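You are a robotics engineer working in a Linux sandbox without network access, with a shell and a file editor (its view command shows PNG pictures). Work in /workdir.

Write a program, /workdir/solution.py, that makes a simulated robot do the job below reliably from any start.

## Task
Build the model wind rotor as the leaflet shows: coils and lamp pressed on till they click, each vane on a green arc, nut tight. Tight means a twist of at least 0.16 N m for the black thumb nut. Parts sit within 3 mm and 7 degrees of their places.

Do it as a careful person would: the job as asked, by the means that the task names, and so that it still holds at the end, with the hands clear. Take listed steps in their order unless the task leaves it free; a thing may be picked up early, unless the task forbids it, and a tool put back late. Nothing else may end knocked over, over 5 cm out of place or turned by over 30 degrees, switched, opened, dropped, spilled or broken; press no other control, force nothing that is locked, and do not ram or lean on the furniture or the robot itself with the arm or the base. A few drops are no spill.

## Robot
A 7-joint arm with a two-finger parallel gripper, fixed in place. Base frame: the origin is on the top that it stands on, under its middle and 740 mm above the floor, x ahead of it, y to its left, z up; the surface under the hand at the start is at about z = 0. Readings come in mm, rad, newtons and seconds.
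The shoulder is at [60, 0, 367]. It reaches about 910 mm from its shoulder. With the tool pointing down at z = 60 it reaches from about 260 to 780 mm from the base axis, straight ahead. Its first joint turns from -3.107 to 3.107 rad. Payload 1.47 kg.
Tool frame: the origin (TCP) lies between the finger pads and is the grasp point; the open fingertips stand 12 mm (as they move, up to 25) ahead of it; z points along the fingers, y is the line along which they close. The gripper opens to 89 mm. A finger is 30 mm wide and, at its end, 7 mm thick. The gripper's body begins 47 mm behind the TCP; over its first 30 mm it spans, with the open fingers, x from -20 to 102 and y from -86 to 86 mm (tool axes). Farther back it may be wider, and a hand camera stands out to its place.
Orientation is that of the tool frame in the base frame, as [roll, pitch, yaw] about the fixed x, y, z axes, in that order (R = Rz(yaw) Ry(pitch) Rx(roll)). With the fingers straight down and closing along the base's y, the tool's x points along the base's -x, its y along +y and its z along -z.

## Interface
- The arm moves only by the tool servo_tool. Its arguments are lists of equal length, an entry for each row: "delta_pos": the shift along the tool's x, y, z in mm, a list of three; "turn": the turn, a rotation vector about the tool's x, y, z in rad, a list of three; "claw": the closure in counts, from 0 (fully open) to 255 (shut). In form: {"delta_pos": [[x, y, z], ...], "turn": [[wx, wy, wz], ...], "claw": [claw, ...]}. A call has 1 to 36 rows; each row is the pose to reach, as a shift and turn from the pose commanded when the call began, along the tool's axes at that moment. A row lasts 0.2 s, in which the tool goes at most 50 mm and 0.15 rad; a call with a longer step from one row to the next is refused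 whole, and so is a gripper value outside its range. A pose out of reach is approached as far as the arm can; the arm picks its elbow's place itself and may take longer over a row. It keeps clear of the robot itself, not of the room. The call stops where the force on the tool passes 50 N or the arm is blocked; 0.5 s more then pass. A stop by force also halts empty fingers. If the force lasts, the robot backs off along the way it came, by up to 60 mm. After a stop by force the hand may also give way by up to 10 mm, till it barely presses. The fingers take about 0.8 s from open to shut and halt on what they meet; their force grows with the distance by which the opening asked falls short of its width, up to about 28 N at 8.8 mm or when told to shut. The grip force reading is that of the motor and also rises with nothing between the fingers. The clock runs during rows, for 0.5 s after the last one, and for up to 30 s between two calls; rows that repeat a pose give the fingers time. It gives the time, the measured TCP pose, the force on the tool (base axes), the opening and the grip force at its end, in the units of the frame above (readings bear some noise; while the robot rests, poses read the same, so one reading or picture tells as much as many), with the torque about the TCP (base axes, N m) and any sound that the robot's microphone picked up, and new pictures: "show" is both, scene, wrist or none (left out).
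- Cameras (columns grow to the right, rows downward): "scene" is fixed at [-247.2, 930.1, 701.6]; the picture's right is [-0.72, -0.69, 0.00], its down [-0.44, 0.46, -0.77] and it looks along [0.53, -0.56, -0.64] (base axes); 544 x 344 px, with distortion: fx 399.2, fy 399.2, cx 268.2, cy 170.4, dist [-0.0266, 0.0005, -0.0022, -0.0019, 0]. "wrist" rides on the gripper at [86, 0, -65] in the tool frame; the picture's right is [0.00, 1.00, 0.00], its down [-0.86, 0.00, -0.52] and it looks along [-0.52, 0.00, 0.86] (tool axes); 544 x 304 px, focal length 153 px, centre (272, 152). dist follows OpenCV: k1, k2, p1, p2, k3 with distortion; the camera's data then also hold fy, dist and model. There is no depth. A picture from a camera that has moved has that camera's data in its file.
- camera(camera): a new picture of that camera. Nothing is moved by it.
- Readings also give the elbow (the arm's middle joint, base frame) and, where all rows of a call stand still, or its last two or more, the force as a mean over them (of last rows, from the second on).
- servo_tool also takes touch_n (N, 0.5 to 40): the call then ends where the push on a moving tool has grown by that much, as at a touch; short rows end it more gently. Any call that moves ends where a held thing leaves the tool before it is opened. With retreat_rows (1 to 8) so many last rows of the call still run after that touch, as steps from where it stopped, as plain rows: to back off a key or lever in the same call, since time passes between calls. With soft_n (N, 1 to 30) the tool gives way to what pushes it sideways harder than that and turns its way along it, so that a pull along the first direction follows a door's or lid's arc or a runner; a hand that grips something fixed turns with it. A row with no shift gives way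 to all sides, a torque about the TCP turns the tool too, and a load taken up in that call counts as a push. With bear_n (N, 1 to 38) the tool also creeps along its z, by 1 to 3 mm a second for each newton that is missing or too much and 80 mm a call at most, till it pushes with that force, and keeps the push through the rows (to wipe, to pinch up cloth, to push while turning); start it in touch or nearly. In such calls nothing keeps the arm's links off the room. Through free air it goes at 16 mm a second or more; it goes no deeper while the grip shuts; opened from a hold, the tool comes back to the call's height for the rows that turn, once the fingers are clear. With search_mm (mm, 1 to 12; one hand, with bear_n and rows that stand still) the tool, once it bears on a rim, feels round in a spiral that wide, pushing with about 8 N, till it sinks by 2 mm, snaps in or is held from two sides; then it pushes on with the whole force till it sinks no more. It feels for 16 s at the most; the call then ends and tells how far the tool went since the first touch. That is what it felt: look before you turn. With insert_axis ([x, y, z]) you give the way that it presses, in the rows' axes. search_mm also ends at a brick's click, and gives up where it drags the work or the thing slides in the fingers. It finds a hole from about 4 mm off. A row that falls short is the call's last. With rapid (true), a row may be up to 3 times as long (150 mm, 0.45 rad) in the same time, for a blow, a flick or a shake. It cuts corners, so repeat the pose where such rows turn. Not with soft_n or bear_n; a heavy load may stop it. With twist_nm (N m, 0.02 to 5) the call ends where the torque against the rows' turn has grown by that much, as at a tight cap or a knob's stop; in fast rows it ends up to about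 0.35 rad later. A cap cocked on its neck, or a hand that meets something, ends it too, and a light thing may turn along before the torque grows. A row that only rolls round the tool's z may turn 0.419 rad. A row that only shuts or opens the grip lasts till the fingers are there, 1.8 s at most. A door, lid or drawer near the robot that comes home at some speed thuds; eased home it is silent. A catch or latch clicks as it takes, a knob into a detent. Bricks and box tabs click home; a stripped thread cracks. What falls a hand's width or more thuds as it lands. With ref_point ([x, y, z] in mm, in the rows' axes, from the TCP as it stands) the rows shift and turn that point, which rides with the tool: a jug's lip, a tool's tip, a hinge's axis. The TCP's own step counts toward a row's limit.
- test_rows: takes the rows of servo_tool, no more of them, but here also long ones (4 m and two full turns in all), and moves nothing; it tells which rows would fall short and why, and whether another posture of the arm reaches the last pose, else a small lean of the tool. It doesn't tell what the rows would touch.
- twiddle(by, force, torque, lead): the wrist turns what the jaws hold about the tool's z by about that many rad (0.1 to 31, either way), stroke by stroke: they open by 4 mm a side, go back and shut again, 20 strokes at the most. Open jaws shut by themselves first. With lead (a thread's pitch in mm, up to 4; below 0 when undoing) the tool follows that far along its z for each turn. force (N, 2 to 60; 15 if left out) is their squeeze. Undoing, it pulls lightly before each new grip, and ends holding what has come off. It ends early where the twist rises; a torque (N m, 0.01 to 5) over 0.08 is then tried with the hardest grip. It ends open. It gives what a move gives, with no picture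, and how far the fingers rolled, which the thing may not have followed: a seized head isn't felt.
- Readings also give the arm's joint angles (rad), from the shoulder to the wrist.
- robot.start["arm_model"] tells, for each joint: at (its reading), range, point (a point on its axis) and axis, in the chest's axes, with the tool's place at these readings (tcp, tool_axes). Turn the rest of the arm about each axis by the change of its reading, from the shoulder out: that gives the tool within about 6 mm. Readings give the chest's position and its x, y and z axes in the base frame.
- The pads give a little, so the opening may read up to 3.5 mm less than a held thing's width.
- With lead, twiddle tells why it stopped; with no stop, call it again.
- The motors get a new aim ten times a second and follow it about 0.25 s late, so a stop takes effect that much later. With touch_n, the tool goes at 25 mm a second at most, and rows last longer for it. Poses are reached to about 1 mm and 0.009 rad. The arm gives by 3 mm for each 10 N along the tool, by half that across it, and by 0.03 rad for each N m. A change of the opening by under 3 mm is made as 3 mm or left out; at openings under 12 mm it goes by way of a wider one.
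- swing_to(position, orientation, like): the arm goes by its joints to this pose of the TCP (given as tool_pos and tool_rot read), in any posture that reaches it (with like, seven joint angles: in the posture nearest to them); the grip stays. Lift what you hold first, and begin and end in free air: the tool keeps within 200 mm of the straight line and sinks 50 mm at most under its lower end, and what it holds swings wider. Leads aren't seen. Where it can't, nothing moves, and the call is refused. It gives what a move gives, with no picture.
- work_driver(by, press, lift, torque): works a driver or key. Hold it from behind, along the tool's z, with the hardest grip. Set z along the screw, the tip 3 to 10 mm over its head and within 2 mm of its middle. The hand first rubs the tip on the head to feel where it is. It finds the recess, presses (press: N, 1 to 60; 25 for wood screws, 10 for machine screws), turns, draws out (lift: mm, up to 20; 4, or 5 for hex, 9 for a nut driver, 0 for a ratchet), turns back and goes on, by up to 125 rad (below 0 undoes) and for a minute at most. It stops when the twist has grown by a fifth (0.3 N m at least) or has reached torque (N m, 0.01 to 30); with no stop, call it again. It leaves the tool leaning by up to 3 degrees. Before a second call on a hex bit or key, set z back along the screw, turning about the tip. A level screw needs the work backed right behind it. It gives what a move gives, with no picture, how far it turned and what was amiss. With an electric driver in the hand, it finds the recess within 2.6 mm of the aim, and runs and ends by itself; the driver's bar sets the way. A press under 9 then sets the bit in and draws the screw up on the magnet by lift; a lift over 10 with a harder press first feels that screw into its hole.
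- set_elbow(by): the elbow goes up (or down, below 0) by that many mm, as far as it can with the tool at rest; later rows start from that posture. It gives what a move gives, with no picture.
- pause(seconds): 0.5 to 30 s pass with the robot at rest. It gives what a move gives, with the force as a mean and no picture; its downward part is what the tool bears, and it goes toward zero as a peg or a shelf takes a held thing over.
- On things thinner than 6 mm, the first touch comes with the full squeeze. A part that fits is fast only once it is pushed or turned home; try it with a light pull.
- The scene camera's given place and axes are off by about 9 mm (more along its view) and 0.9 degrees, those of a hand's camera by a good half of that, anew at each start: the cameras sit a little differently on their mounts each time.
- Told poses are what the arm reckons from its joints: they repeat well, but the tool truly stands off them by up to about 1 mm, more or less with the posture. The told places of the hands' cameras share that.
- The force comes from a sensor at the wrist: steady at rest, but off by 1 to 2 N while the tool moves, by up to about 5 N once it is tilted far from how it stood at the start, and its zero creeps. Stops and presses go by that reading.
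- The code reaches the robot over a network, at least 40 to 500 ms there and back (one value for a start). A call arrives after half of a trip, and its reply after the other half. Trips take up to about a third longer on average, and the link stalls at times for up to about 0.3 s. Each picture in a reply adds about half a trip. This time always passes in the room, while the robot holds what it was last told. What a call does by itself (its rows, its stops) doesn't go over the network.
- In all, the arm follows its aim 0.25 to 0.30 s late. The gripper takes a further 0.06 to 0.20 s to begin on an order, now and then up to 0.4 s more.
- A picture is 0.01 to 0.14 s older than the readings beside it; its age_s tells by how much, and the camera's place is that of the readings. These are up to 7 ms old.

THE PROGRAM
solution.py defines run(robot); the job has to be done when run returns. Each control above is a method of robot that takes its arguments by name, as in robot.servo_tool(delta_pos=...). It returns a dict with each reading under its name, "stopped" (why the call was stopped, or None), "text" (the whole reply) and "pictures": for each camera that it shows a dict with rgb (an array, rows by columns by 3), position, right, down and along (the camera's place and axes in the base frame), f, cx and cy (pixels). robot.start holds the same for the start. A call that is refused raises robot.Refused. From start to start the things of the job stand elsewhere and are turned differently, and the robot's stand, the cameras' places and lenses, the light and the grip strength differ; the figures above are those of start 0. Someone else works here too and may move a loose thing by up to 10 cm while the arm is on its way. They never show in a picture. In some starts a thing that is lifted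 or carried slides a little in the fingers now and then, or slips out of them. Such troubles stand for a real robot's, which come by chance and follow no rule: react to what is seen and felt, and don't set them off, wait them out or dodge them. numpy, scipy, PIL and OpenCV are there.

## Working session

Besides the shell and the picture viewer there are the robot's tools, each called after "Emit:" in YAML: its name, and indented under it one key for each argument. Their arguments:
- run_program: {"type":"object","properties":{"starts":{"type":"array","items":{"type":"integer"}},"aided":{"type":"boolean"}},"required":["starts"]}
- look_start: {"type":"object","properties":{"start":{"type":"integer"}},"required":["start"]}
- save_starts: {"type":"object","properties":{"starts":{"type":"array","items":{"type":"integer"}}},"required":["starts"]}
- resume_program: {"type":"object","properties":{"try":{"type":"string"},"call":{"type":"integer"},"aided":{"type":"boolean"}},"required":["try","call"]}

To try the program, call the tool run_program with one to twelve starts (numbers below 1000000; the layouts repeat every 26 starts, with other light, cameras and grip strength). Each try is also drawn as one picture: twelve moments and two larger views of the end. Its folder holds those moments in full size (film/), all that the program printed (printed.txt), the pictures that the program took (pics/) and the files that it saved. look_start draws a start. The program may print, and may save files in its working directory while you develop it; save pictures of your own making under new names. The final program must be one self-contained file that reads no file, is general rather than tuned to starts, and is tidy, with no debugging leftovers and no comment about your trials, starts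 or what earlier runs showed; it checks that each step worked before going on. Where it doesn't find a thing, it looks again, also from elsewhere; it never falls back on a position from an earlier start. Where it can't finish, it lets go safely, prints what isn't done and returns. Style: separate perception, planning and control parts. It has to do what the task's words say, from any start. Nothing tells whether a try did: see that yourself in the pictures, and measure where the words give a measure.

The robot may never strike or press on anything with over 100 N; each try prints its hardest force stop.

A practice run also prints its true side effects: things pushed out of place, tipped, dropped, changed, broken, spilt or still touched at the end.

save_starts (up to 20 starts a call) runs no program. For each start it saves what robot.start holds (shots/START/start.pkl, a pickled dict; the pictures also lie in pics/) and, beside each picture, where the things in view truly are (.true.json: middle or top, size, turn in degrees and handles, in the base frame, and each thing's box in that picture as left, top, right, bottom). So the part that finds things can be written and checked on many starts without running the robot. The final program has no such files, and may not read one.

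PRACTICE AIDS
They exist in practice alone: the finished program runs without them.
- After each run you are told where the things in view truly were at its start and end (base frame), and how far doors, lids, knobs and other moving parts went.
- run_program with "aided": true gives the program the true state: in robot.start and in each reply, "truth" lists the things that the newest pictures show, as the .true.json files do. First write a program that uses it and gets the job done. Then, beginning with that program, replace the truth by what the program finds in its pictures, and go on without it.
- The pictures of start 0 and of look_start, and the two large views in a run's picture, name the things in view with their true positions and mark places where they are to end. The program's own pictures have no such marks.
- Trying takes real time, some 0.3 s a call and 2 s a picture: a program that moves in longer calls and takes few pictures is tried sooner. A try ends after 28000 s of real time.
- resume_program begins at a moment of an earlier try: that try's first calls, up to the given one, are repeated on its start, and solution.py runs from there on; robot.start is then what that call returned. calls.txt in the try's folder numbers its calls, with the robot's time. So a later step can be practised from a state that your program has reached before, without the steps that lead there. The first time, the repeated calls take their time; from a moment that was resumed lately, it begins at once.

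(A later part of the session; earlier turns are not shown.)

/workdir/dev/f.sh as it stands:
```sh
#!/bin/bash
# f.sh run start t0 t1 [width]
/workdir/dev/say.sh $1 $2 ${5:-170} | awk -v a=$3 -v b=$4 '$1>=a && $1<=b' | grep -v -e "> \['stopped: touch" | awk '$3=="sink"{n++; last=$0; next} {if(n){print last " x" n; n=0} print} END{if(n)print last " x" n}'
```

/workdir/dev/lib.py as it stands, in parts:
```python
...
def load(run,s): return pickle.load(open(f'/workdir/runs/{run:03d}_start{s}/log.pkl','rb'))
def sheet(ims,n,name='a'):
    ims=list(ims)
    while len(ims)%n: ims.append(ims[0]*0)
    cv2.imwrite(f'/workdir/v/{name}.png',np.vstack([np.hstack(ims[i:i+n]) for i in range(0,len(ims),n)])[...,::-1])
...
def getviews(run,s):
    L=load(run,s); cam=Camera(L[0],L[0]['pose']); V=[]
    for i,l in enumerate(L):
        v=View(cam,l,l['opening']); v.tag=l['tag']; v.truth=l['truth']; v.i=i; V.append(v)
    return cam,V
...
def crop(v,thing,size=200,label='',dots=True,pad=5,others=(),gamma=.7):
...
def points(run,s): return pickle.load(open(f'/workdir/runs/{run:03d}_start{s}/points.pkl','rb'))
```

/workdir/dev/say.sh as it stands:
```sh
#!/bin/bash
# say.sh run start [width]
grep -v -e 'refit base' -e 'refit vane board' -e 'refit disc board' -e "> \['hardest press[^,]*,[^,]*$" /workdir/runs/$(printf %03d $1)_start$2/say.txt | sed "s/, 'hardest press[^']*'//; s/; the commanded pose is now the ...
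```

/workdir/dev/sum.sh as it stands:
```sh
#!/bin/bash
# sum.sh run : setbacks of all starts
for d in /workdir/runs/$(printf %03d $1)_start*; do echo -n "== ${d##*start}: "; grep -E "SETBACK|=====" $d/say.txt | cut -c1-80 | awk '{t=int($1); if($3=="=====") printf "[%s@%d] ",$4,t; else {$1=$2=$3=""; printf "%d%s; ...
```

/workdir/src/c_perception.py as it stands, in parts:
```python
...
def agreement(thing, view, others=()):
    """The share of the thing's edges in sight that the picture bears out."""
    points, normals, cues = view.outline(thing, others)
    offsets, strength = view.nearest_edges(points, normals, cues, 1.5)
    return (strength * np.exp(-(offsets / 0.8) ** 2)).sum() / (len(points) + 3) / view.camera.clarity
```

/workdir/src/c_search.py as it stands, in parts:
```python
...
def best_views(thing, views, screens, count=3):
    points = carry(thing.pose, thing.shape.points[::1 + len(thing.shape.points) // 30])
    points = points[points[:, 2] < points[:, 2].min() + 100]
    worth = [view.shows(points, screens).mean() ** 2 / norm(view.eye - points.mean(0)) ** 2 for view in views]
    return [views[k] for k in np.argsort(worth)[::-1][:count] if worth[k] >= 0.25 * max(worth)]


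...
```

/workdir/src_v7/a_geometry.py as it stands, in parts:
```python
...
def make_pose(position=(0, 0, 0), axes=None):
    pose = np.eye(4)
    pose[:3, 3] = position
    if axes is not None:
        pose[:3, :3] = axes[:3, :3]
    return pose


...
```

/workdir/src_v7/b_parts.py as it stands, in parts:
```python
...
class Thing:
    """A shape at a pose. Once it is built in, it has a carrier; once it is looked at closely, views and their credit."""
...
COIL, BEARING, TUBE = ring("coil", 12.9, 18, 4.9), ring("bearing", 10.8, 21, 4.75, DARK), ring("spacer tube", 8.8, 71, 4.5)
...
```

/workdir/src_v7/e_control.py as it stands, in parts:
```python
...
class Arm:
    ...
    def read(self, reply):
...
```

Emit:
run_program:
  starts: [113,114,115,116,117,118,119,120]
  aided: true

```text
start 113: the program ran to its end; ended at 1917 s after 1028 calls; force stops 0; side effects: none; picture: runs/028_start113/film.png
truly, at the start (base frame, mm): rotor base middle [346.0, 57.0, 92.0], turned 48.0 degrees; brass bearing middle [265.0, 485.0, 17.0], turned -90.0 degrees; black magnet disc middle [284.0, -313.0, 20.0], turned -86.0 degrees; white rotor plate middle [199.0, -195.0, 15.0], turned -86.0 degrees; green rotor plate middle [351.0, -185.0, 15.0], turned -86.0 degrees; spacer tube middle [409.0, -321.0, 41.0], turned 45.0 degrees; red collar middle [265.0, 425.0, 11.0], turned -90.0 degrees; rotor vane middle [462.0, 524.0, 15.0], turned 71.0 degrees; rotor vane middle [316.0, 381.0, 16.0], turned -64.0 degrees; rotor vane middle [359.0, 514.0, 18.0], turned 67.0 degrees; rotor vane middle [343.0, 275.0, 18.0], turned 106.0 degrees; copper coil middle [125.0, 414.0, 9.0], turned 73.0 degrees; copper coil middle [118.0, 518.0, 9.0], turned -179.0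 degrees; copper coil middle [67.0, 305.0, 9.0], turned 11.0 degrees; copper coil middle [180.0, 372.0, 15.0], turned -83.0 degrees; yellow signal lamp middle [238.0, 232.0, 10.0], turned 34.0 degrees
truly, at the end (base frame, mm): rotor base middle [346.0, 57.0, 92.0], turned 48.0 degrees; white rotor plate middle [345.0, 58.0, 60.0], turned 3.0 degrees; green rotor plate middle [345.0, 58.0, 151.0], turned -87.0 degrees; rotor vane middle [391.0, 65.0, 100.0], turned -177.0 degrees; rotor vane middle [299.0, 51.0, 100.0], turned -177.0 degrees; rotor vane middle [337.0, 104.0, 100.0], turned 93.0 degrees; yellow signal lamp middle [440.0, 80.0, 39.0], turned 81.0 degrees; black thumb nut middle [346.0, 57.0, 178.0], turned -87.0 degrees; leaflet middle [592.0, 85.0, 133.0], turned -90.0 degrees; disc board middle [279.0, -245.0, 13.0], turned -86.0 degrees
The rotor is built.

start 114: the program ran to its end; ended at 1822 s after 1317 calls; force stops 0; side effects: none; picture: runs/028_start114/film.png
truly, at the start (base frame, mm): rotor base middle [273.0, 132.0, 92.0], turned -86.0 degrees; brass bearing middle [274.0, 559.0, 17.0], turned -16.0 degrees; black magnet disc middle [287.0, -227.0, 20.0], turned -89.0 degrees; white rotor plate middle [209.0, -105.0, 15.0], turned -89.0 degrees; green rotor plate middle [361.0, -103.0, 15.0], turned -89.0 degrees; spacer tube middle [427.0, -250.0, 41.0], turned 142.0 degrees; red collar middle [263.0, 496.0, 11.0], turned 166.0 degrees; rotor vane middle [393.0, 601.0, 17.0], turned 32.0 degrees; rotor vane middle [422.0, 336.0, 18.0], turned 90.0 degrees; rotor vane middle [374.0, 433.0, 20.0], turned -150.0 degrees; rotor vane middle [353.0, 299.0, 15.0], turned -108.0 degrees; copper coil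 middle [227.0, 559.0, 15.0], turned -2.0 degrees; copper coil middle [96.0, 476.0, 9.0], turned -55.0 degrees; copper coil middle [204.0, 405.0, 15.0], turned -91.0 degrees; copper coil middle [62.0, 343.0, 9.0], turned -55.0 degrees; yellow signal lamp middle [235.0, 266.0, 10.0], turned -118.0 degrees
truly, at the end (base frame, mm): rotor base middle [273.0, 132.0, 92.0], turned -86.0 degrees; white rotor plate middle [273.0, 131.0, 60.0], turned -60.0 degrees; green rotor plate middle [273.0, 132.0, 151.0], turned -61.0 degrees; red collar middle [273.0, 132.0, 165.0], turned -179.0 degrees; rotor vane middle [246.0, 168.0, 100.0], turned -59.0 degrees; rotor vane middle [310.0, 158.0, 100.0], turned -150.0 degrees; rotor vane middle [236.0, 104.0, 100.0], turned -151.0 degrees; yellow signal lamp middle [223.0, 49.0, 39.0], turned -39.0 degrees; black thumb nut middle [273.0, 132.0, 178.0], turned 132.0 degrees; leaflet middle [585.0, 140.0, 133.0], turned -90.0 degrees; disc board middle [286.0, -159.0, 13.0], turned -89.0 degrees; vane board middle [315.0, 447.0, 7.0], turned -90.0 degrees
The rotor is built.

start 115: the program ran to its end; ended at 1811 s after 1068 calls; force stops 0; side effects: none; picture: runs/028_start115/film.png
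truly, at the start (base frame, mm): rotor base middle [313.0, -180.0, 92.0], turned -153.0 degrees; brass bearing middle [530.0, 155.0, 17.0], turned -135.0 degrees; black magnet disc middle [17.0, -417.0, 20.0], turned -130.0 degrees; white rotor plate middle [38.0, -274.0, 15.0], turned -130.0 degrees; green rotor plate middle [154.0, -371.0, 15.0], turned -130.0 degrees; spacer tube middle [98.0, -488.0, 41.0], turned -27.0 degrees; red collar middle [488.0, 113.0, 11.0], turned -135.0 degrees; rotor vane middle [597.0, -83.0, 15.0], turned 150.0 degrees; rotor vane middle [413.0, 7.0, 18.0], turned 103.0 degrees; rotor vane middle [665.0, 119.0, 15.0], turned -93.0 degrees; rotor vane middle [496.0, -149.0, 17.0], turned 155.0 degrees; copper coil middle [418.0, 101.0, 15.0], turned 159.0 degrees; copper coil middle [394.0, 245.0, 9.0], turned 34.0 degrees; copper coil middle [341.0, 86.0, 15.0], turned -21.0 degrees; copper coil middle [319.0, 25.0, 9.0], turned -157.0 degrees; yellow signal lamp middle [420.0, -75.0, 10.0], turned -143.0 degrees
truly, at the end (base frame, mm): rotor base middle [312.0, -180.0, 92.0], turned -153.0 degrees; white rotor plate middle [312.0, -180.0, 60.0], turned -34.0 degrees; green rotor plate middle [312.0, -180.0, 151.0], turned -124.0 degrees; spacer tube middle [312.0, -180.0, 106.0], turned 29.0 degrees; red collar middle [312.0, -180.0, 165.0], turned 88.0 degrees; rotor vane middle [291.0, -221.0, 100.0], turned -124.0 degrees; rotor vane middle [334.0, -139.0, 100.0], turned 56.0 degrees; rotor vane middle [271.0, -158.0, 100.0], turned 146.0 degrees; rotor vane middle [353.0, -201.0, 100.0], turned 146.0 degrees; copper coil middle [324.0, -145.0, 31.0], turned -165.0 degrees; yellow signal lamp middle [216.0, -167.0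, 39.0], turned -19.0 degrees; black thumb nut middle [312.0, -180.0, 178.0], turned 153.0 degrees; leaflet middle [477.0, -350.0, 133.0], turned -135.0 degrees; disc board middle [60.0, -365.0, 13.0], turned -130.0 degrees
The rotor is built.

start 116: the program ran to its end; ended at 1546 s after 994 calls; force stops 1, the hardest at 50 N; side effects: none; picture: runs/028_start116/film.png
truly, at the start (base frame, mm): rotor base middle [346.0, 132.0, 92.0], turned -84.0 degrees; brass bearing middle [265.0, 535.0, 17.0], turned -90.0 degrees; black magnet disc middle [293.0, -271.0, 20.0], turned -82.0 degrees; white rotor plate middle [201.0, -160.0, 15.0], turned -82.0 degrees; green rotor plate middle [351.0, -139.0, 15.0], turned -82.0 degrees; spacer tube middle [385.0, -287.0, 41.0], turned -161.0 degrees; red collar middle [265.0, 475.0, 11.0], turned -90.0 degrees; rotor vane middle [493.0, 399.0, 17.0], turned 71.0 degrees; rotor vane middle [331.0, 298.0, 18.0], turned -20.0 degrees; rotor vane middle [466.0, 552.0, 15.0], turned -170.0 degrees; rotor vane middle [232.0, 183.0, 10.0], turned 172.0 degrees; copper coil middle [56.0, 457.0, 9.0], turned -3.0 degrees; copper coil middle [110.0, 484.0, 9.0], turned 155.0 degrees; copper coil middle [177.0, 344.0, 15.0], turned -88.0 degrees; copper coil middle [53.0, 357.0, 9.0], turned 69.0 degrees; yellow signal lamp middle [338.0, 430.0, 17.0], turned -79.0 degrees
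truly, at the end (base frame, mm): rotor base middle [346.0, 132.0, 92.0], turned -84.0 degrees; white rotor plate middle [346.0, 133.0, 60.0], turned -67.0 degrees; green rotor plate middle [346.0, 132.0, 151.0], turned -68.0 degrees; red collar middle [347.0, 132.0, 165.0], turned 143.0 degrees; rotor vane middle [305.0, 110.0, 100.0], turned 22.0 degrees; rotor vane middle [386.0, 155.0, 100.0], turned -157.0 degrees; rotor vane middle [324.0, 173.0, 100.0], turned 113.0 degrees; yellow signal lamp middle [299.0, 47.0, 39.0], turned 10.0 degrees; black thumb nut middle [346.0, 132.0, 178.0], turned 18.0 degrees; leaflet middle [589.0, 122.0, 133.0], turned -90.0 degrees; disc board middle [284.0, -204.0, 13.0], turned -82.0 degrees
The rotor is built.

start 117: the program ran to its end; ended at 1846 s after 954 calls; force stops 3, the hardest at 52 N; side effects: none; picture: runs/028_start117/film.png
truly, at the start (base frame, mm): rotor base middle [306.0, 75.0, 92.0], turned 171.0 degrees; brass bearing middle [271.0, 524.0, 17.0], turned -159.0 degrees; black magnet disc middle [315.0, -233.0, 20.0], turned -90.0 degrees; white rotor plate middle [239.0, -110.0, 15.0], turned -90.0 degrees; green rotor plate middle [391.0, -110.0, 15.0], turned -90.0 degrees; spacer tube middle [431.0, -309.0, 35.0], turned 179.0 degrees; red collar middle [265.0, 475.0, 11.0], turned -90.0 degrees; rotor vane middle [475.0, 450.0, 15.0], turned 162.0 degrees; rotor vane middle [278.0, 415.0, 16.0], turned -104.0 degrees; rotor vane middle [417.0, 559.0, 18.0], turned -83.0 degrees; rotor vane middle [438.0, 225.0, 10.0], turned 12.0 degrees; copper coil middle [69.0, 451.0, 9.0], turned -48.0 degrees; copper coil middle [7.0, 476.0, 9.0], turned 17.0 degrees; copper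 coil middle [196.0, 294.0, 9.0], turned 169.0 degrees; copper coil middle [98.0, 335.0, 9.0], turned 175.0 degrees; yellow signal lamp middle [438.0, 334.0, 16.0], turned -163.0 degrees
truly, at the end (base frame, mm): rotor base middle [280.0, 96.0, 92.0], turned 167.0 degrees; black magnet disc middle [280.0, 95.0, 57.0], turned -73.0 degrees; white rotor plate middle [280.0, 95.0, 60.0], turned -73.0 degrees; green rotor plate middle [412.0, -112.0, 15.0], turned -92.0 degrees; spacer tube middle [432.0, -321.0, 35.0], turned 164.0 degrees; red collar middle [265.0, 475.0, 11.0], turned -90.0 degrees; rotor vane middle [475.0, 450.0, 15.0], turned 162.0 degrees; rotor vane middle [279.0, 418.0, 16.0], turned -100.0 degrees; rotor vane middle [417.0, 559.0, 18.0], turned -83.0 degrees; rotor vane middle [438.0, 225.0, 10.0], turned 12.0 degrees; yellow signal lamp middle [215.0, 168.0, 39.0], turned 40.0 degrees; black thumb nut middle [336.0, 335.0, 14.0], turned -114.0 degrees; disc board middle [339.0, -166.0, 13.0], turned -94.0 degrees; leaflet middle [593.0, 141.0, 133.0], turned -88.0 degrees
Giving up: the spacer tube is no longer where it was
Not built in: spacer tube, vane, vane, vane, vane, green plate, collar, thumb nut.

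start 118: the program ran to its end; ended at 1674 s after 1105 calls; force stops 0; side effects: none; picture: runs/028_start118/film.png
truly, at the start (base frame, mm): rotor base middle [359.0, 80.0, 92.0], turned -73.0 degrees; brass bearing middle [278.0, 514.0, 17.0], turned 168.0 degrees; black magnet disc middle [278.0, -277.0, 20.0], turned -98.0 degrees; white rotor plate middle [219.0, -145.0, 15.0], turned -98.0 degrees; green rotor plate middle [370.0, -165.0, 15.0], turned -98.0 degrees; spacer tube middle [405.0, -308.0, 41.0], turned 150.0 degrees; red collar middle [272.0, 439.0, 11.0], turned 155.0 degrees; rotor vane middle [430.0, 527.0, 20.0], turned 49.0 degrees; rotor vane middle [426.0, 235.0, 17.0], turned -2.0 degrees; rotor vane middle [357.0, 399.0, 16.0], turned -73.0 degrees; rotor vane middle [314.0, 283.0, 19.0], turned 26.0 degrees; copper coil middle [88.0, 499.0, 9.0], turned 118.0 degrees; copper coil middle [111.0, 432.0, 9.0], turned -42.0 degrees; copper coil middle [74.0, 294.0, 9.0], turned -133.0 degrees; copper coil middle [98.0, 348.0, 9.0], turned 60.0 degrees; black thumb nut middle [437.0, 388.0, 14.0], turned -76.0 degrees
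truly, at the end (base frame, mm): rotor base middle [354.0, 81.0, 92.0], turned -72.0 degrees; white rotor plate middle [354.0, 82.0, 60.0], turned -73.0 degrees; green rotor plate middle [355.0, 81.0, 151.0], turned -163.0 degrees; red collar middle [355.0, 81.0, 165.0], turned 158.0 degrees; rotor vane middle [336.0, 124.0, 100.0], turned 107.0 degrees; rotor vane middle [312.0, 63.0, 100.0], turned 18.0 degrees; rotor vane middle [372.0, 40.0, 100.0], turned 107.0 degrees; rotor vane middle [396.0, 100.0, 100.0], turned 17.0 degrees; yellow signal lamp middle [327.0, -12.0, 39.0], turned -14.0 degrees; black thumb nut middle [354.0, 81.0, 178.0], turned -28.0 degrees; leaflet middle [593.0, 120.0, 133.0], turned -91.0 degrees; disc board middle [287.0, -210.0, 13.0], turned -98.0 degrees
The rotor is built.

start 119: the program ran to its end; ended at 1471 s after 991 calls; force stops 0; side effects: none; picture: runs/028_start119/film.png
truly, at the start (base frame, mm): rotor base middle [298.0, 208.0, 92.0], turned 18.0 degrees; brass bearing middle [265.0, 585.0, 17.0], turned -90.0 degrees; black magnet disc middle [297.0, -191.0, 20.0], turned -90.0 degrees; white rotor plate middle [222.0, -68.0, 15.0], turned -90.0 degrees; green rotor plate middle [374.0, -69.0, 15.0], turned -90.0 degrees; spacer tube middle [402.0, -245.0, 41.0], turned -6.0 degrees; red collar middle [265.0, 525.0, 11.0], turned -90.0 degrees; rotor vane middle [478.0, 568.0, 15.0], turned -160.0 degrees; rotor vane middle [361.0, 367.0, 20.0], turned -58.0 degrees; rotor vane middle [337.0, 602.0, 16.0], turned 86.0 degrees; rotor vane middle [386.0, 521.0, 20.0], turned 149.0 degrees; copper coil middle [220.0, 610.0, 15.0], turned 41.0 degrees; copper coil middle [32.0,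 529.0, 9.0], turned 148.0 degrees; copper coil middle [96.0, 377.0, 9.0], turned 175.0 degrees; copper coil middle [178.0, 469.0, 15.0], turned 131.0 degrees; yellow signal lamp middle [311.0, 381.0, 16.0], turned -94.0 degrees
truly, at the end (base frame, mm): rotor base middle [298.0, 208.0, 92.0], turned 18.0 degrees; white rotor plate middle [298.0, 208.0, 60.0], turned -59.0 degrees; green rotor plate middle [299.0, 208.0, 151.0], turned -60.0 degrees; red collar middle [298.0, 208.0, 165.0], turned -120.0 degrees; rotor vane middle [261.0, 181.0, 100.0], turned -149.0 degrees; rotor vane middle [336.0, 235.0, 100.0], turned 31.0 degrees; rotor vane middle [271.0, 245.0, 100.0], turned -59.0 degrees; yellow signal lamp middle [391.0, 180.0, 39.0], turned 105.0 degrees; black thumb nut middle [298.0, 208.0, 178.0], turned 71.0 degrees; leaflet middle [588.0, 198.0, 133.0], turned -91.0 degrees; disc board middle [298.0, -123.0, 13.0], turned -90.0 degrees
The rotor is built.

start 120: the program ran to its end; ended at 1754 s after 1081 calls; force stops 0; side effects: none; picture: runs/028_start120/film.png
truly, at the start (base frame, mm): rotor base middle [257.0, 56.0, 92.0], turned 157.0 degrees; brass bearing middle [215.0, 435.0, 17.0], turned -90.0 degrees; black magnet disc middle [230.0, -335.0, 20.0], turned -87.0 degrees; white rotor plate middle [147.0, -217.0, 15.0], turned -87.0 degrees; green rotor plate middle [299.0, -208.0, 15.0], turned -87.0 degrees; spacer tube middle [395.0, -319.0, 35.0], turned -35.0 degrees; red collar middle [215.0, 375.0, 11.0], turned -90.0 degrees; rotor vane middle [357.0, 470.0, 18.0], turned 107.0 degrees; rotor vane middle [250.0, 210.0, 13.0], turned -87.0 degrees; rotor vane middle [413.0, 329.0, 20.0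], turned -152.0 degrees; rotor vane middle [335.0, 360.0, 20.0], turned 124.0 degrees; copper coil middle [20.0, 367.0, 9.0], turned 77.0 degrees; copper coil middle [129.0, 449.0, 15.0], turned -20.0 degrees; copper coil middle [155.0, 253.0, 15.0], turned 152.0 degrees; copper coil middle [24.0, 255.0, 9.0], turned -15.0 degrees; yellow signal lamp middle [215.0, 255.0, 23.0], turned 90.0 degrees
truly, at the end (base frame, mm): rotor base middle [257.0, 56.0, 92.0], turned 157.0 degrees; white rotor plate middle [257.0, 56.0, 60.0], turned 18.0 degrees; green rotor plate middle [257.0, 56.0, 151.0], turned -72.0 degrees; red collar middle [258.0, 56.0, 165.0], turned -135.0 degrees; rotor vane middle [215.0, 37.0, 100.0], turned -161.0 degrees; rotor vane middle [299.0, 75.0, 100.0], turned 19.0 degrees; rotor vane middle [238.0, 97.0, 100.0], turned -72.0 degrees; yellow signal lamp middle [206.0, 138.0, 39.0], turned 60.0 degrees; black thumb nut middle [257.0, 56.0, 178.0], turned 172.0 degrees; leaflet middle [535.0, 40.0, 133.0], turned -90.0 degrees; vane board middle [265.0, 345.0, 7.0], turned -90.0 degrees
The rotor is built.
```

```bash
cd /workdir; dev/sum.sh 28 | cut -c1-220 | head -80
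```

```text
== 113: [-1@0] [0@133] [1@133] [2@253] [3@352] [4@449] [5@552] [6@654] [7@728] [8@795] [9@884] [10@953] [11@1074] [12@1196] 1238 a part slipped out of fingers; 1293 a part slipped out of fingers; [13@1424] [14@1560] [15@
== 114: [-1@0] [0@100] [1@100] [2@182] [3@258] [4@335] [5@402] [6@484] [7@549] [8@605] [9@661] [10@743] 882 vane's pins didn't find their holes; 1006 vane's pins didn't find their holes; [11@1118] [12@1235] [13@1336] [14
== 115: [-1@0] [0@127] [1@127] [2@274] [3@359] [4@451] [5@540] [6@622] [7@697] [8@779] [9@842] [10@940] [11@1070] [12@1189] [13@1305] 1349 a part slipped out of fingers; [14@1469] [15@1528] [16@1578] [17@1808] [17@1810] 
== 116: [-1@0] [0@111] [1@111] [2@188] [3@279] [4@362] [5@435] [6@514] [7@585] [8@671] [9@723] [10@812] [11@906] [12@1005] [13@1100] [14@1237] [15@1287] [16@1333] [17@1544] [17@1546] 
== 117: [-1@0] [0@190] [1@190] [2@305] 354 a part slipped out of fingers; [3@483] [4@623] [5@733] [6@885] [7@984] 1019 a part slipped out of fingers; [8@1124] [9@1200] 1246 fingers missed spacer tube; 1328 fingers missed
== 118: [-1@0] [0@109] [1@109] 136 a part was not where it had been; [2@466] [3@558] [4@634] [5@708] [6@787] [7@849] [8@908] [9@960] [10@1025] [11@1074] [12@1175] [13@1273] [14@1366] [15@1422] [16@1467] [17@1671] [17@167
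== 119: [-1@0] [0@110] [1@110] [2@197] [3@269] [4@337] [5@421] [6@500] [7@556] [8@609] [9@662] [10@714] [11@817] [12@911] [13@1017] [14@1157] [15@1212] [16@1260] [17@1468] [17@1470] 
== 120: [-1@0] [0@113] [1@113] [2@197] [3@282] [4@396] [5@476] [6@561] [7@627] [8@690] [9@750] [10@837] 907 a part slipped out of fingers; [11@1039] [12@1176] [13@1312] [14@1432] [15@1490] [16@1541] [17@1751] [17@1753] 
```

View /workdir/runs/028_start117/film.png

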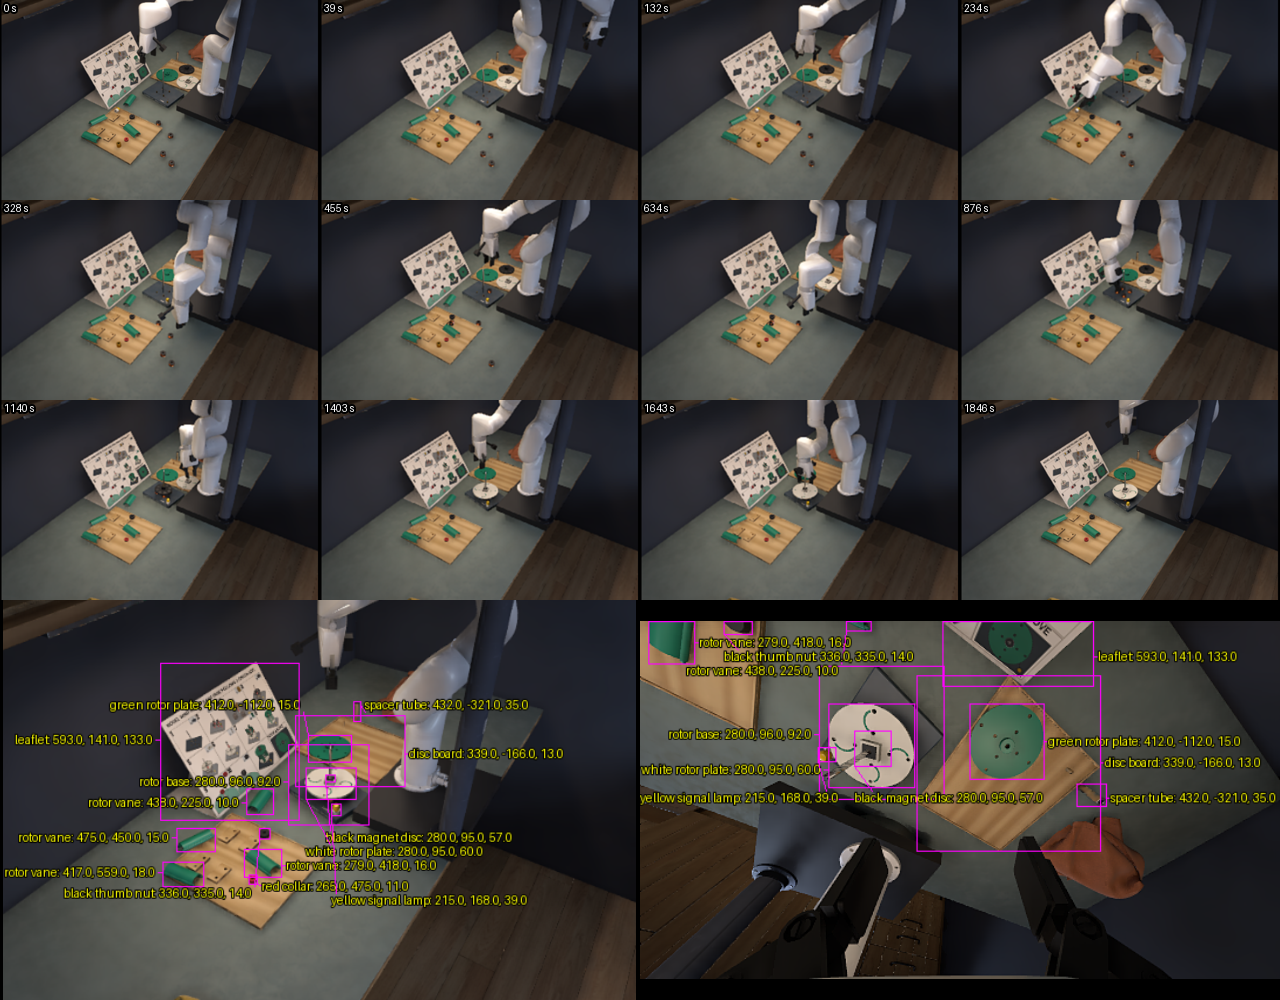

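```bash
cd /workdir && dev/f.sh 28 117 0 195 190 | grep -v "no route" | head -30; echo ...; dev/f.sh 28 117 1195 1560 190 | grep -v "no route" | head -70; grep -n "force" runs/028_start117/say.txt runs/028_start116/say.txt | grep -v search | cut -c1-260 | head
```

```text
0 #-1 ===== -1 survey
39 #10 stock [7.2 0.2 1.9 0 -0 0 ] [('whi', [66, 5, 3]), ('mag', [40, 2, 2]), ('van', [68, 65, 63, 48]), ('lam', [45, 6]), ('lam', [37, 5, 3, 3, 3, 2, 1, 1]), ('coi', [43, 42, 41, 37, 36, 8,
91 #14 calibrated [6.9 0.7 1.1] [0.4 -0.3 0.9] [58.9 69.7 68.9 62.1] [58, 13, 14, 14, 17, 58, 58, 12, 10]
132 #17 base [305 74.7 0 ] 171.13 0.71 ERR[-1 -0.3 0.5] yaw 0.1 tilt 0
143 #19 inspect spacer tube -> spacer tube 0.1 [-8.9 461.1 35.5] [5.3 -0.2 0 ] level ERR[-439.9 770.1 0.5] tilt 0
165 #22 candidates [355 -16 9] 0.59 [355 -16 9] 0.59 [355 -16 9] 0.59 [429 -308 35]U 0.47
190 #24 inspect spacer tube -> spacer tube 0.51 [352.3 -20.7 8.3] [-2.4 -5 -0.5]  ERR[-78.7 288.3 -26.7] tilt 0
190 #24 ===== 0 clear
190 #24 ===== 1 lamp
...
1200 #92 track base 0.51 0.55 [-0.4 0.2 -0 ] ERR[-0.8 0.1 0.5] yaw -0.3 tilt 0
1200 #92 refit magnet disc 0.75 0.82 [-0.4 0.4 -0 ] 0.71 ERR[-1.4 -0.2 0 ] yaw 0.4 tilt 0
1200 #92 review 0.71 [-0.1 -0.1 3 ] -0.69 ERR[-1.4 -0.2 0 ] yaw 0.4 tilt 0
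1200 #92 ===== 9 spacer tube
1220 #94 inspect spacer tube -> spacer tube 0.57 [351 -17.1 17.6] [-1.2 3.6 8.4]  ERR[-80 291.9 -17.4] tilt 0
1234 #95 pre 0.47 ERR[-78.8 292 -17.2] tilt 0 [-0.3 0.2 -0 2.7 1 0.6 0.3] cost 1.66 1.6
1244 #95 gripped 0.0 [-0.9 -0 -1.4] [7.9 -5.7 11.8]
1246 #95 SETBACK the fingers missed the spacer tube
1258 #97 track disc board 0.52 0.65 [-4.2 0.1 0 ] 
1269 #99 track base 0.16 0.6 [-16.6 9.4 -0 ] ERR[-1.4 0.5 0.5] yaw -0.3 tilt 0
1284 #102 refit white plate 0.48 0.58 [-0.7 1 0 ] -0.91 ERR[-1.8 1.2 0 ] yaw -1.3 tilt 0
1284 #102 round spacer tube 2 0.33 [2.3 -1.3 6 ] ERR[-76.5 290.7 -11.3] tilt 0
1299 #104 inspect spacer tube -> spacer tube 0.42 [351.1 -21.2 6.5] [-1.1 -4.2 -11.2]  ERR[-79.9 287.8 -28.5] tilt 0
1312 #105 pre 0.46 ERR[-79.9 288.7 -25.8] tilt 0 [0 0.2 -0.1 2.8 -1 0.3 -0.7] cost 1.31 1.3
1322 #105 touched [-0.2 0.4 1.4] [-0.4 0.2 1.4]
1326 #105 > ['stopped in row 1: the held thing left the tool']
1326 #105 gripped 0.0 [0.4 0 2.6] [-0.2 -0.1 0.7]
1328 #105 SETBACK the fingers missed the spacer tube
1345 #107 track disc board 0.23 0.85 [18.8 -3.1 0 ] 
1345 #107 refit white plate 0.37 0.53 [1.6 -2.3 0 ] -3.46 ERR[-1.6 0.8 0 ] yaw -0.3 tilt 0
1345 #107 round green plate 2 0.41 [-4.7 2.8 -0 ] ERR[-2.8 0.4 -0 ] yaw 12.5 tilt 0
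1345 #107 round spacer tube 2 0.44 [-4 -4.1 3.6] ERR[-84.9 293.6 -22.2] tilt 0
1369 #109 inspect spacer tube -> spacer tube 0.41 [351.1 -24.6 9.3] [0 -4.3 0.1]  ERR[-80.9 293.4 -25.7] tilt 0
1382 #110 pre 0.22 ERR[-80.5 293.4 -25.3] tilt 0 [-0 0.2 -0 2.8 -0.9 0.3 2.4] cost 1.3 1.3
1395 #110 > ['stopped in row 1: the force on the tool passed its limit at 52 N (the readings are from after the stop)']
1395 #110 gripped 0.0 [-0 -0.2 -1.9] [0.4 -5.9 1.5]
1397 #110 SETBACK the fingers missed the spacer tube
1407 #112 track disc board 0.26 0.79 [6.5 -1.9 0 ] 
1407 #112 refit white plate 0.38 0.49 [-1.9 2.1 0 ] -3.17 ERR[-1.8 0.8 0 ] yaw -0.6 tilt 0
1407 #112 round green plate 1 0.22 [-2 -0 -0] ERR[4 -3.3 0 ] yaw -0.8 tilt 0
1407 #112 round spacer tube 2 0.43 [-1.2 -2.6 9.7] ERR[-81.6 293.8 -15.6] tilt 0
1423 #114 inspect spacer tube -> spacer tube 0.41 [358.6 -25.2 15.9] [7.1 -0.7 6.2]  ERR[-73.4 295.8 -19.1] tilt 0
1433 #115 pre 0.22 ERR[-73.7 294.3 -23.8] tilt 0 [-0.2 0.2 -0 2.6 0.3 0.7 -0.5] cost 1.24 1.0
1442 #115 touched [0.2 -1.3 3.7] [0.1 -0.2 0.4]
1442 #115 SETBACK the fingers met something on their way to the spacer tube
1451 #117 track disc board 0.52 0.85 [3 0.4 0 ] 
1451 #117 refit white plate 0.56 0.56 [-0.1 0.4 0 ] -0.24 ERR[-2.5 1.6 0 ] yaw -0.9 tilt 0
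1451 #117 round spacer tube 2 0.42 [-1.6 -0.2 0.2] ERR[-75.3 294.1 -23.6] tilt 0
1466 #119 inspect spacer tube -> spacer tube 0.39 [358 -27.2 8 ] [-0.3 -0.4 -3.2]  ERR[-74 293.8 -27 ] tilt 0
1478 #120 pre 0.42 ERR[-74.2 293.7 -26.1] tilt 0 [-0.3 0.2 -0 2.7 1 0.6 -2.8] cost 0.89 0.89
1489 #120 > ['stopped in row 1: the force on the tool passed its limit at 50 N (the readings are from after the stop)']
1489 #120 gripped 6.0 [0.9 0.1 -1.8] [-0.3 -0.8 0.6]
1491 #120 SETBACK the fingers missed the spacer tube
1501 #122 refit white plate 0.38 0.54 [1.2 -0.7 0 ] -2.04 ERR[-0.5 0.4 0 ] yaw -0.9 tilt 0
1501 #122 round spacer tube 2 0.41 [-1.3 -0.4 -0.1] ERR[-75.5 293.3 -26.2] tilt 0
1514 #124 inspect spacer tube -> spacer tube 0.36 [357.7 -28.3 7.5] [-0.1 -1 -1.4]  ERR[-74.3 292.7 -27.5] tilt 0
1523 #125 pre 0.51 ERR[-74.3 293.4 -25.1] tilt 0 [-0.3 0.3 -0 2.6 0.9 0.6 0.5] cost 0.94 0.89
1536 #125 > ['stopped in row 1: the force on the tool passed its limit at 50 N (the readings are from after the stop)']
1536 #125 gripped 0.0 [-0.4 0.2 -1.9] [-0.4 -0.8 0.7]
1538 #125 SETBACK the fingers missed the spacer tube
1550 #127 refit white plate 0.49 0.57 [-1.1 0.8 0 ] -0.48 ERR[-1.6 0.6 0 ] yaw -1.1 tilt 0
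1550 #127 round spacer tube 2 0.35 [-3 0.3 0.8] ERR[-77.3 293.6 -24.3] tilt 0
runs/028_start117/say.txt:176:1395.2 #110 > ['stopped in row 1: the force on the tool passed its limit at 52 N (the readings are from after the stop); the commanded pose is now the measured one']
runs/028_start117/say.txt:198:1489.0 #120 > ['stopped in row 1: the force on the tool passed its limit at 50 N (the readings are from after the stop); the commanded pose is now the measured one']
runs/028_start117/say.txt:208:1536.2 #125 > ['stopped in row 1: the force on the tool passed its limit at 50 N (the readings are from after the stop); the commanded pose is now the measured one']
runs/028_start116/say.txt:106:709.7 #69 > ['stopped in row 5: the force on the tool passed its limit at 50 N (the readings are from after the stop); the commanded pose is now the measured one']
```

```bash
cd /workdir; grep -h "inspect spacer" runs/02[1-8]_start*/say.txt | sed 's/.*-> spacer tube //' | awk '{s=$1; e=$0; sub(/.*ERR\[/,"",e); split(e,a,/[] ]+/); i=(a[1]=="")?2:1; d=sqrt(a[i]^2+a[i+1]^2); printf "%s%s%s ", s, (d>6?"X":""), ($0~/level/?"":"L")} END{print ""}'; cat > /tmp/t5.py <<'E'
exec(open('/workdir/dev/lib.py').read())
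cam,V=getviews(28,117); P=points(28,117); vars(cam).update(P[1]['camera']); L=load(28,117)
ph=Thing(TUBE,L[24]['thing']); real=Thing(TUBE,make_pose((430,-308.5,0)))
ims=[crop(V[i],ph,300,'#%d %.2f'%(i,agreement(ph,V[i])),pad=20) for i in (20,21,22,23,24)]
vs=best_views(real,V[:11],[],3)
ims+=[crop(v,real,300,'#%d %.2f'%(v.i,agreement(real,v)),pad=20,dots=False) for v in vs[:2]+V[20:23]]
sheet(ims,5)
E
OMP_NUM_THREADS=1 python3 /tmp/t5.py; dev/f.sh 28 116 670 725 200 | grep -v "no route"; dev/f.sh 28 114 790 1120 170 | grep -v "no route" | head -40
```

```text
0.74 0.58 0.52 0.62 0.62 0.6 0.74 0.57 0.49 0.45 0.4 0.5 0.43 0.43 0.52 0.47 0.66 0.57 0.68 0.66 0.0X 0.52 0.5 0.56 0.53 0.6 0.55 0.58 0.64 0.51 0.46 0.51 0.62 0.62 0.59 0.67 0.62 0.65 0.64 0.65 0.66 0.61 0.63 0.58 0.63 0.6 0.55 0.65 0.66 0.54 0.57 0.62 0.51 0.5 0.66 0.67 0.55 0.53 0.0X 0.47 0.43 0.71 0.7 0.55 0.59 0.72 0.67 0.59 0.64 0.67 0.62 0.66 0.67 0.46 0.46 0.51 0.53 0.49 0.66 0.68 0.1 0.54 0.69 0.71 0.5 0.55 0.59 0.62 0.67 0.64 0.1X 0.51XL 0.57XL 0.42XL 0.41XL 0.41XL 0.39XL 0.36XL 0.43XL 0.42XL 0.38XL 0.43XL 0.42XL 0.42XL 0.54 0.5 0.64 0.64 0.5 0.48 
671 #65 review 0.77 [-0.3 0.3 -0.4] 1.34 ERR[0.9 -0.2 0 ] yaw -1.3 tilt 0
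671 #65 ===== 8 white plate
679 #67 inspect white plate -> white plate 0.83 [200.9 -159.7 15 ] [-0.2 -0.1 -0 ] level ERR[-0.1 0.3 -0 ] yaw -0.1 tilt 0
683 #68 pre 0.78 ERR[-0.2 0.3 -0 ] yaw -0.1 tilt 0 [-0.9 0.2 -0.1 2.6 0.3 0.9 0.1] cost 0.0 0.0
691 #68 gripped 30.8 [0.2 0.1 -0.1] [-0.2 0.1 0.7]
700 #69 load [82, 82, 0, 0] [0 -0.1 0.6] [-0 0.1 0.4] ERR[0.3 -0.5 0.3] yaw 0.5 tilt 0
700 #69 refit magnet disc 0.75 0.87 [0.4 -0.4 -0 ] -0.01 ERR[1.1 -0.4 0 ] yaw 0.0 tilt 0
707 #69 sink 23.5 True [0.2 -0.1 23.2] [-0.2 0.3 0.1] x1
709 #69 > ['stopped in row 5: the force on the tool passed its limit at 50 N (the readings are from after the stop)']
709 #69 sink -1.5 False [2.1 -0.2 1 ] [-0.2 0.2 2.5] x1
723 #71 track base 0.54 0.7 [0.9 0.4 0 ] ERR[0.8 0.2 0.5] yaw -0.4 tilt 0
723 #71 refit magnet disc 0.51 0.81 [-0.8 1 -0 ] 1.35 ERR[0.1 1 0 ] yaw -0.7 tilt 0
723 #71 review 0.81 [-0.2 -0.2 0.5] 0.51 ERR[0.1 -0 0 ] yaw -0.7 tilt 0
723 #71 ===== 9 spacer tube
882 #77 sink -2 False [0.3 1.8 6 ] [-1.7 0.2 0.1] x31
882 #77 SETBACK the vane's pins didn't find their holes
889 #79 load [41, 60, 0, 0] [-0 -1.4 -1.4] [-0 0 0] ERR[2.1 -1.5 -2.3] yaw -6.7 tilt 45
897 #80 load [70, 70, 0, 0] [-0 0 -0] [0 0 0] ERR[-2.8 -1.5 -0.1] yaw -8.7 tilt 0
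897 #80 refit holes 0.59 0.71 [0.2 0.7 -0 ] 0.01 
1006 #80 sink -2 False [0.2 2.4 5.4] [-2.2 0.1 0.1] x34
1006 #80 SETBACK the vane's pins didn't find their holes
1013 #82 load [24, 37, 0, 0] [-1.2 -0.6 -1.6] [-0 0 11.8] ERR[0.7 0.1 -0.1] yaw -5.4 tilt 45
1022 #83 load [66, 66, 0, 0] [-0 -0 -0] [-0 -0 0] ERR[1.6 -0.2 0.7] yaw -5.1 tilt 45
1025 #83 sink -8 False [-0.4 -0.5 0.2] [-0.3 0.3 -0.5] x1
1034 #85 inspect vane -> vane 0.78 [50.6 442.6 10.9] [-14.4 2.6 -31.2]  ERR[0.6 -0.4 0.9] yaw -0.1 tilt 90
1045 #87 inspect vane -> vane 0.72 [374.3 432.6 20.4] [-1.2 0.3 -0.6]  ERR[0.3 -1.4 1.4] yaw -0.1 tilt 87
1051 #88 pre 0.7 ERR[0.2 -1.5 0.8] yaw -0.5 tilt 87 [1.2 0.8 0 1.6 -0.7 1.2 -0.4] cost 0.97 0.77
1057 #88 gripped 42.8 [-1.1 -0.2 -1.1] [-0.6 -0.3 2 ]
1067 #89 load [48, 48, 0, 0] [-0 0 0] [0 -0 0] ERR[0.2 -0.2 -0.2] yaw -1.3 tilt 179
1067 #89 refit holes 0.21 0.55 [-0.2 1 -0 ] -0.0 
1073 #89 sink -2 True [0 0.3 -1.1] [-2.5 -0.5 1.9] x1
1085 #91 inspect vane -> vane 0.71 [335.3 385.5 57.3] [0.5 -0.1 -0 ] level ERR[-0.7 -0.5 0.3] yaw -0.1 tilt 180
1089 #92 pre 0.52 ERR[-0.7 -0.6 0.3] yaw 0.2 tilt 180 [1 0.4 0 2 -0.2 0.9 -0.5] cost 0.0 0.0
1095 #92 gripped 19.7 [-0.8 0.6 0.5] [-1.3 0.8 -0.5]
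1103 #93 load [67, 67, 0, 0] [0 -0 -0] [-0 0 -0] ERR[-1 -0.3 0.7] yaw -0.2 tilt 179
1103 #93 refit white plate 0.71 0.72 [0 -0.2 0 ] 0.14 ERR[-0.8 -0.4 0 ] yaw -0.2 tilt 0
1109 #93 sink -2 False [-0.6 0.6 -0.2] [-1.1 0.5 0.3] x1
1118 #95 refit white plate 0.75 0.75 [0.1 -0 0 ] -0.17 ERR[0.3 -0.4 0 ] yaw -0.3 tilt 0
1118 #95 review 0.65 [-0.1 -0.4 -1.4] 1.56 ERR[-0.3 0.4 -0 ] yaw -1.3 tilt 180
1118 #95 ===== 11 vane
```

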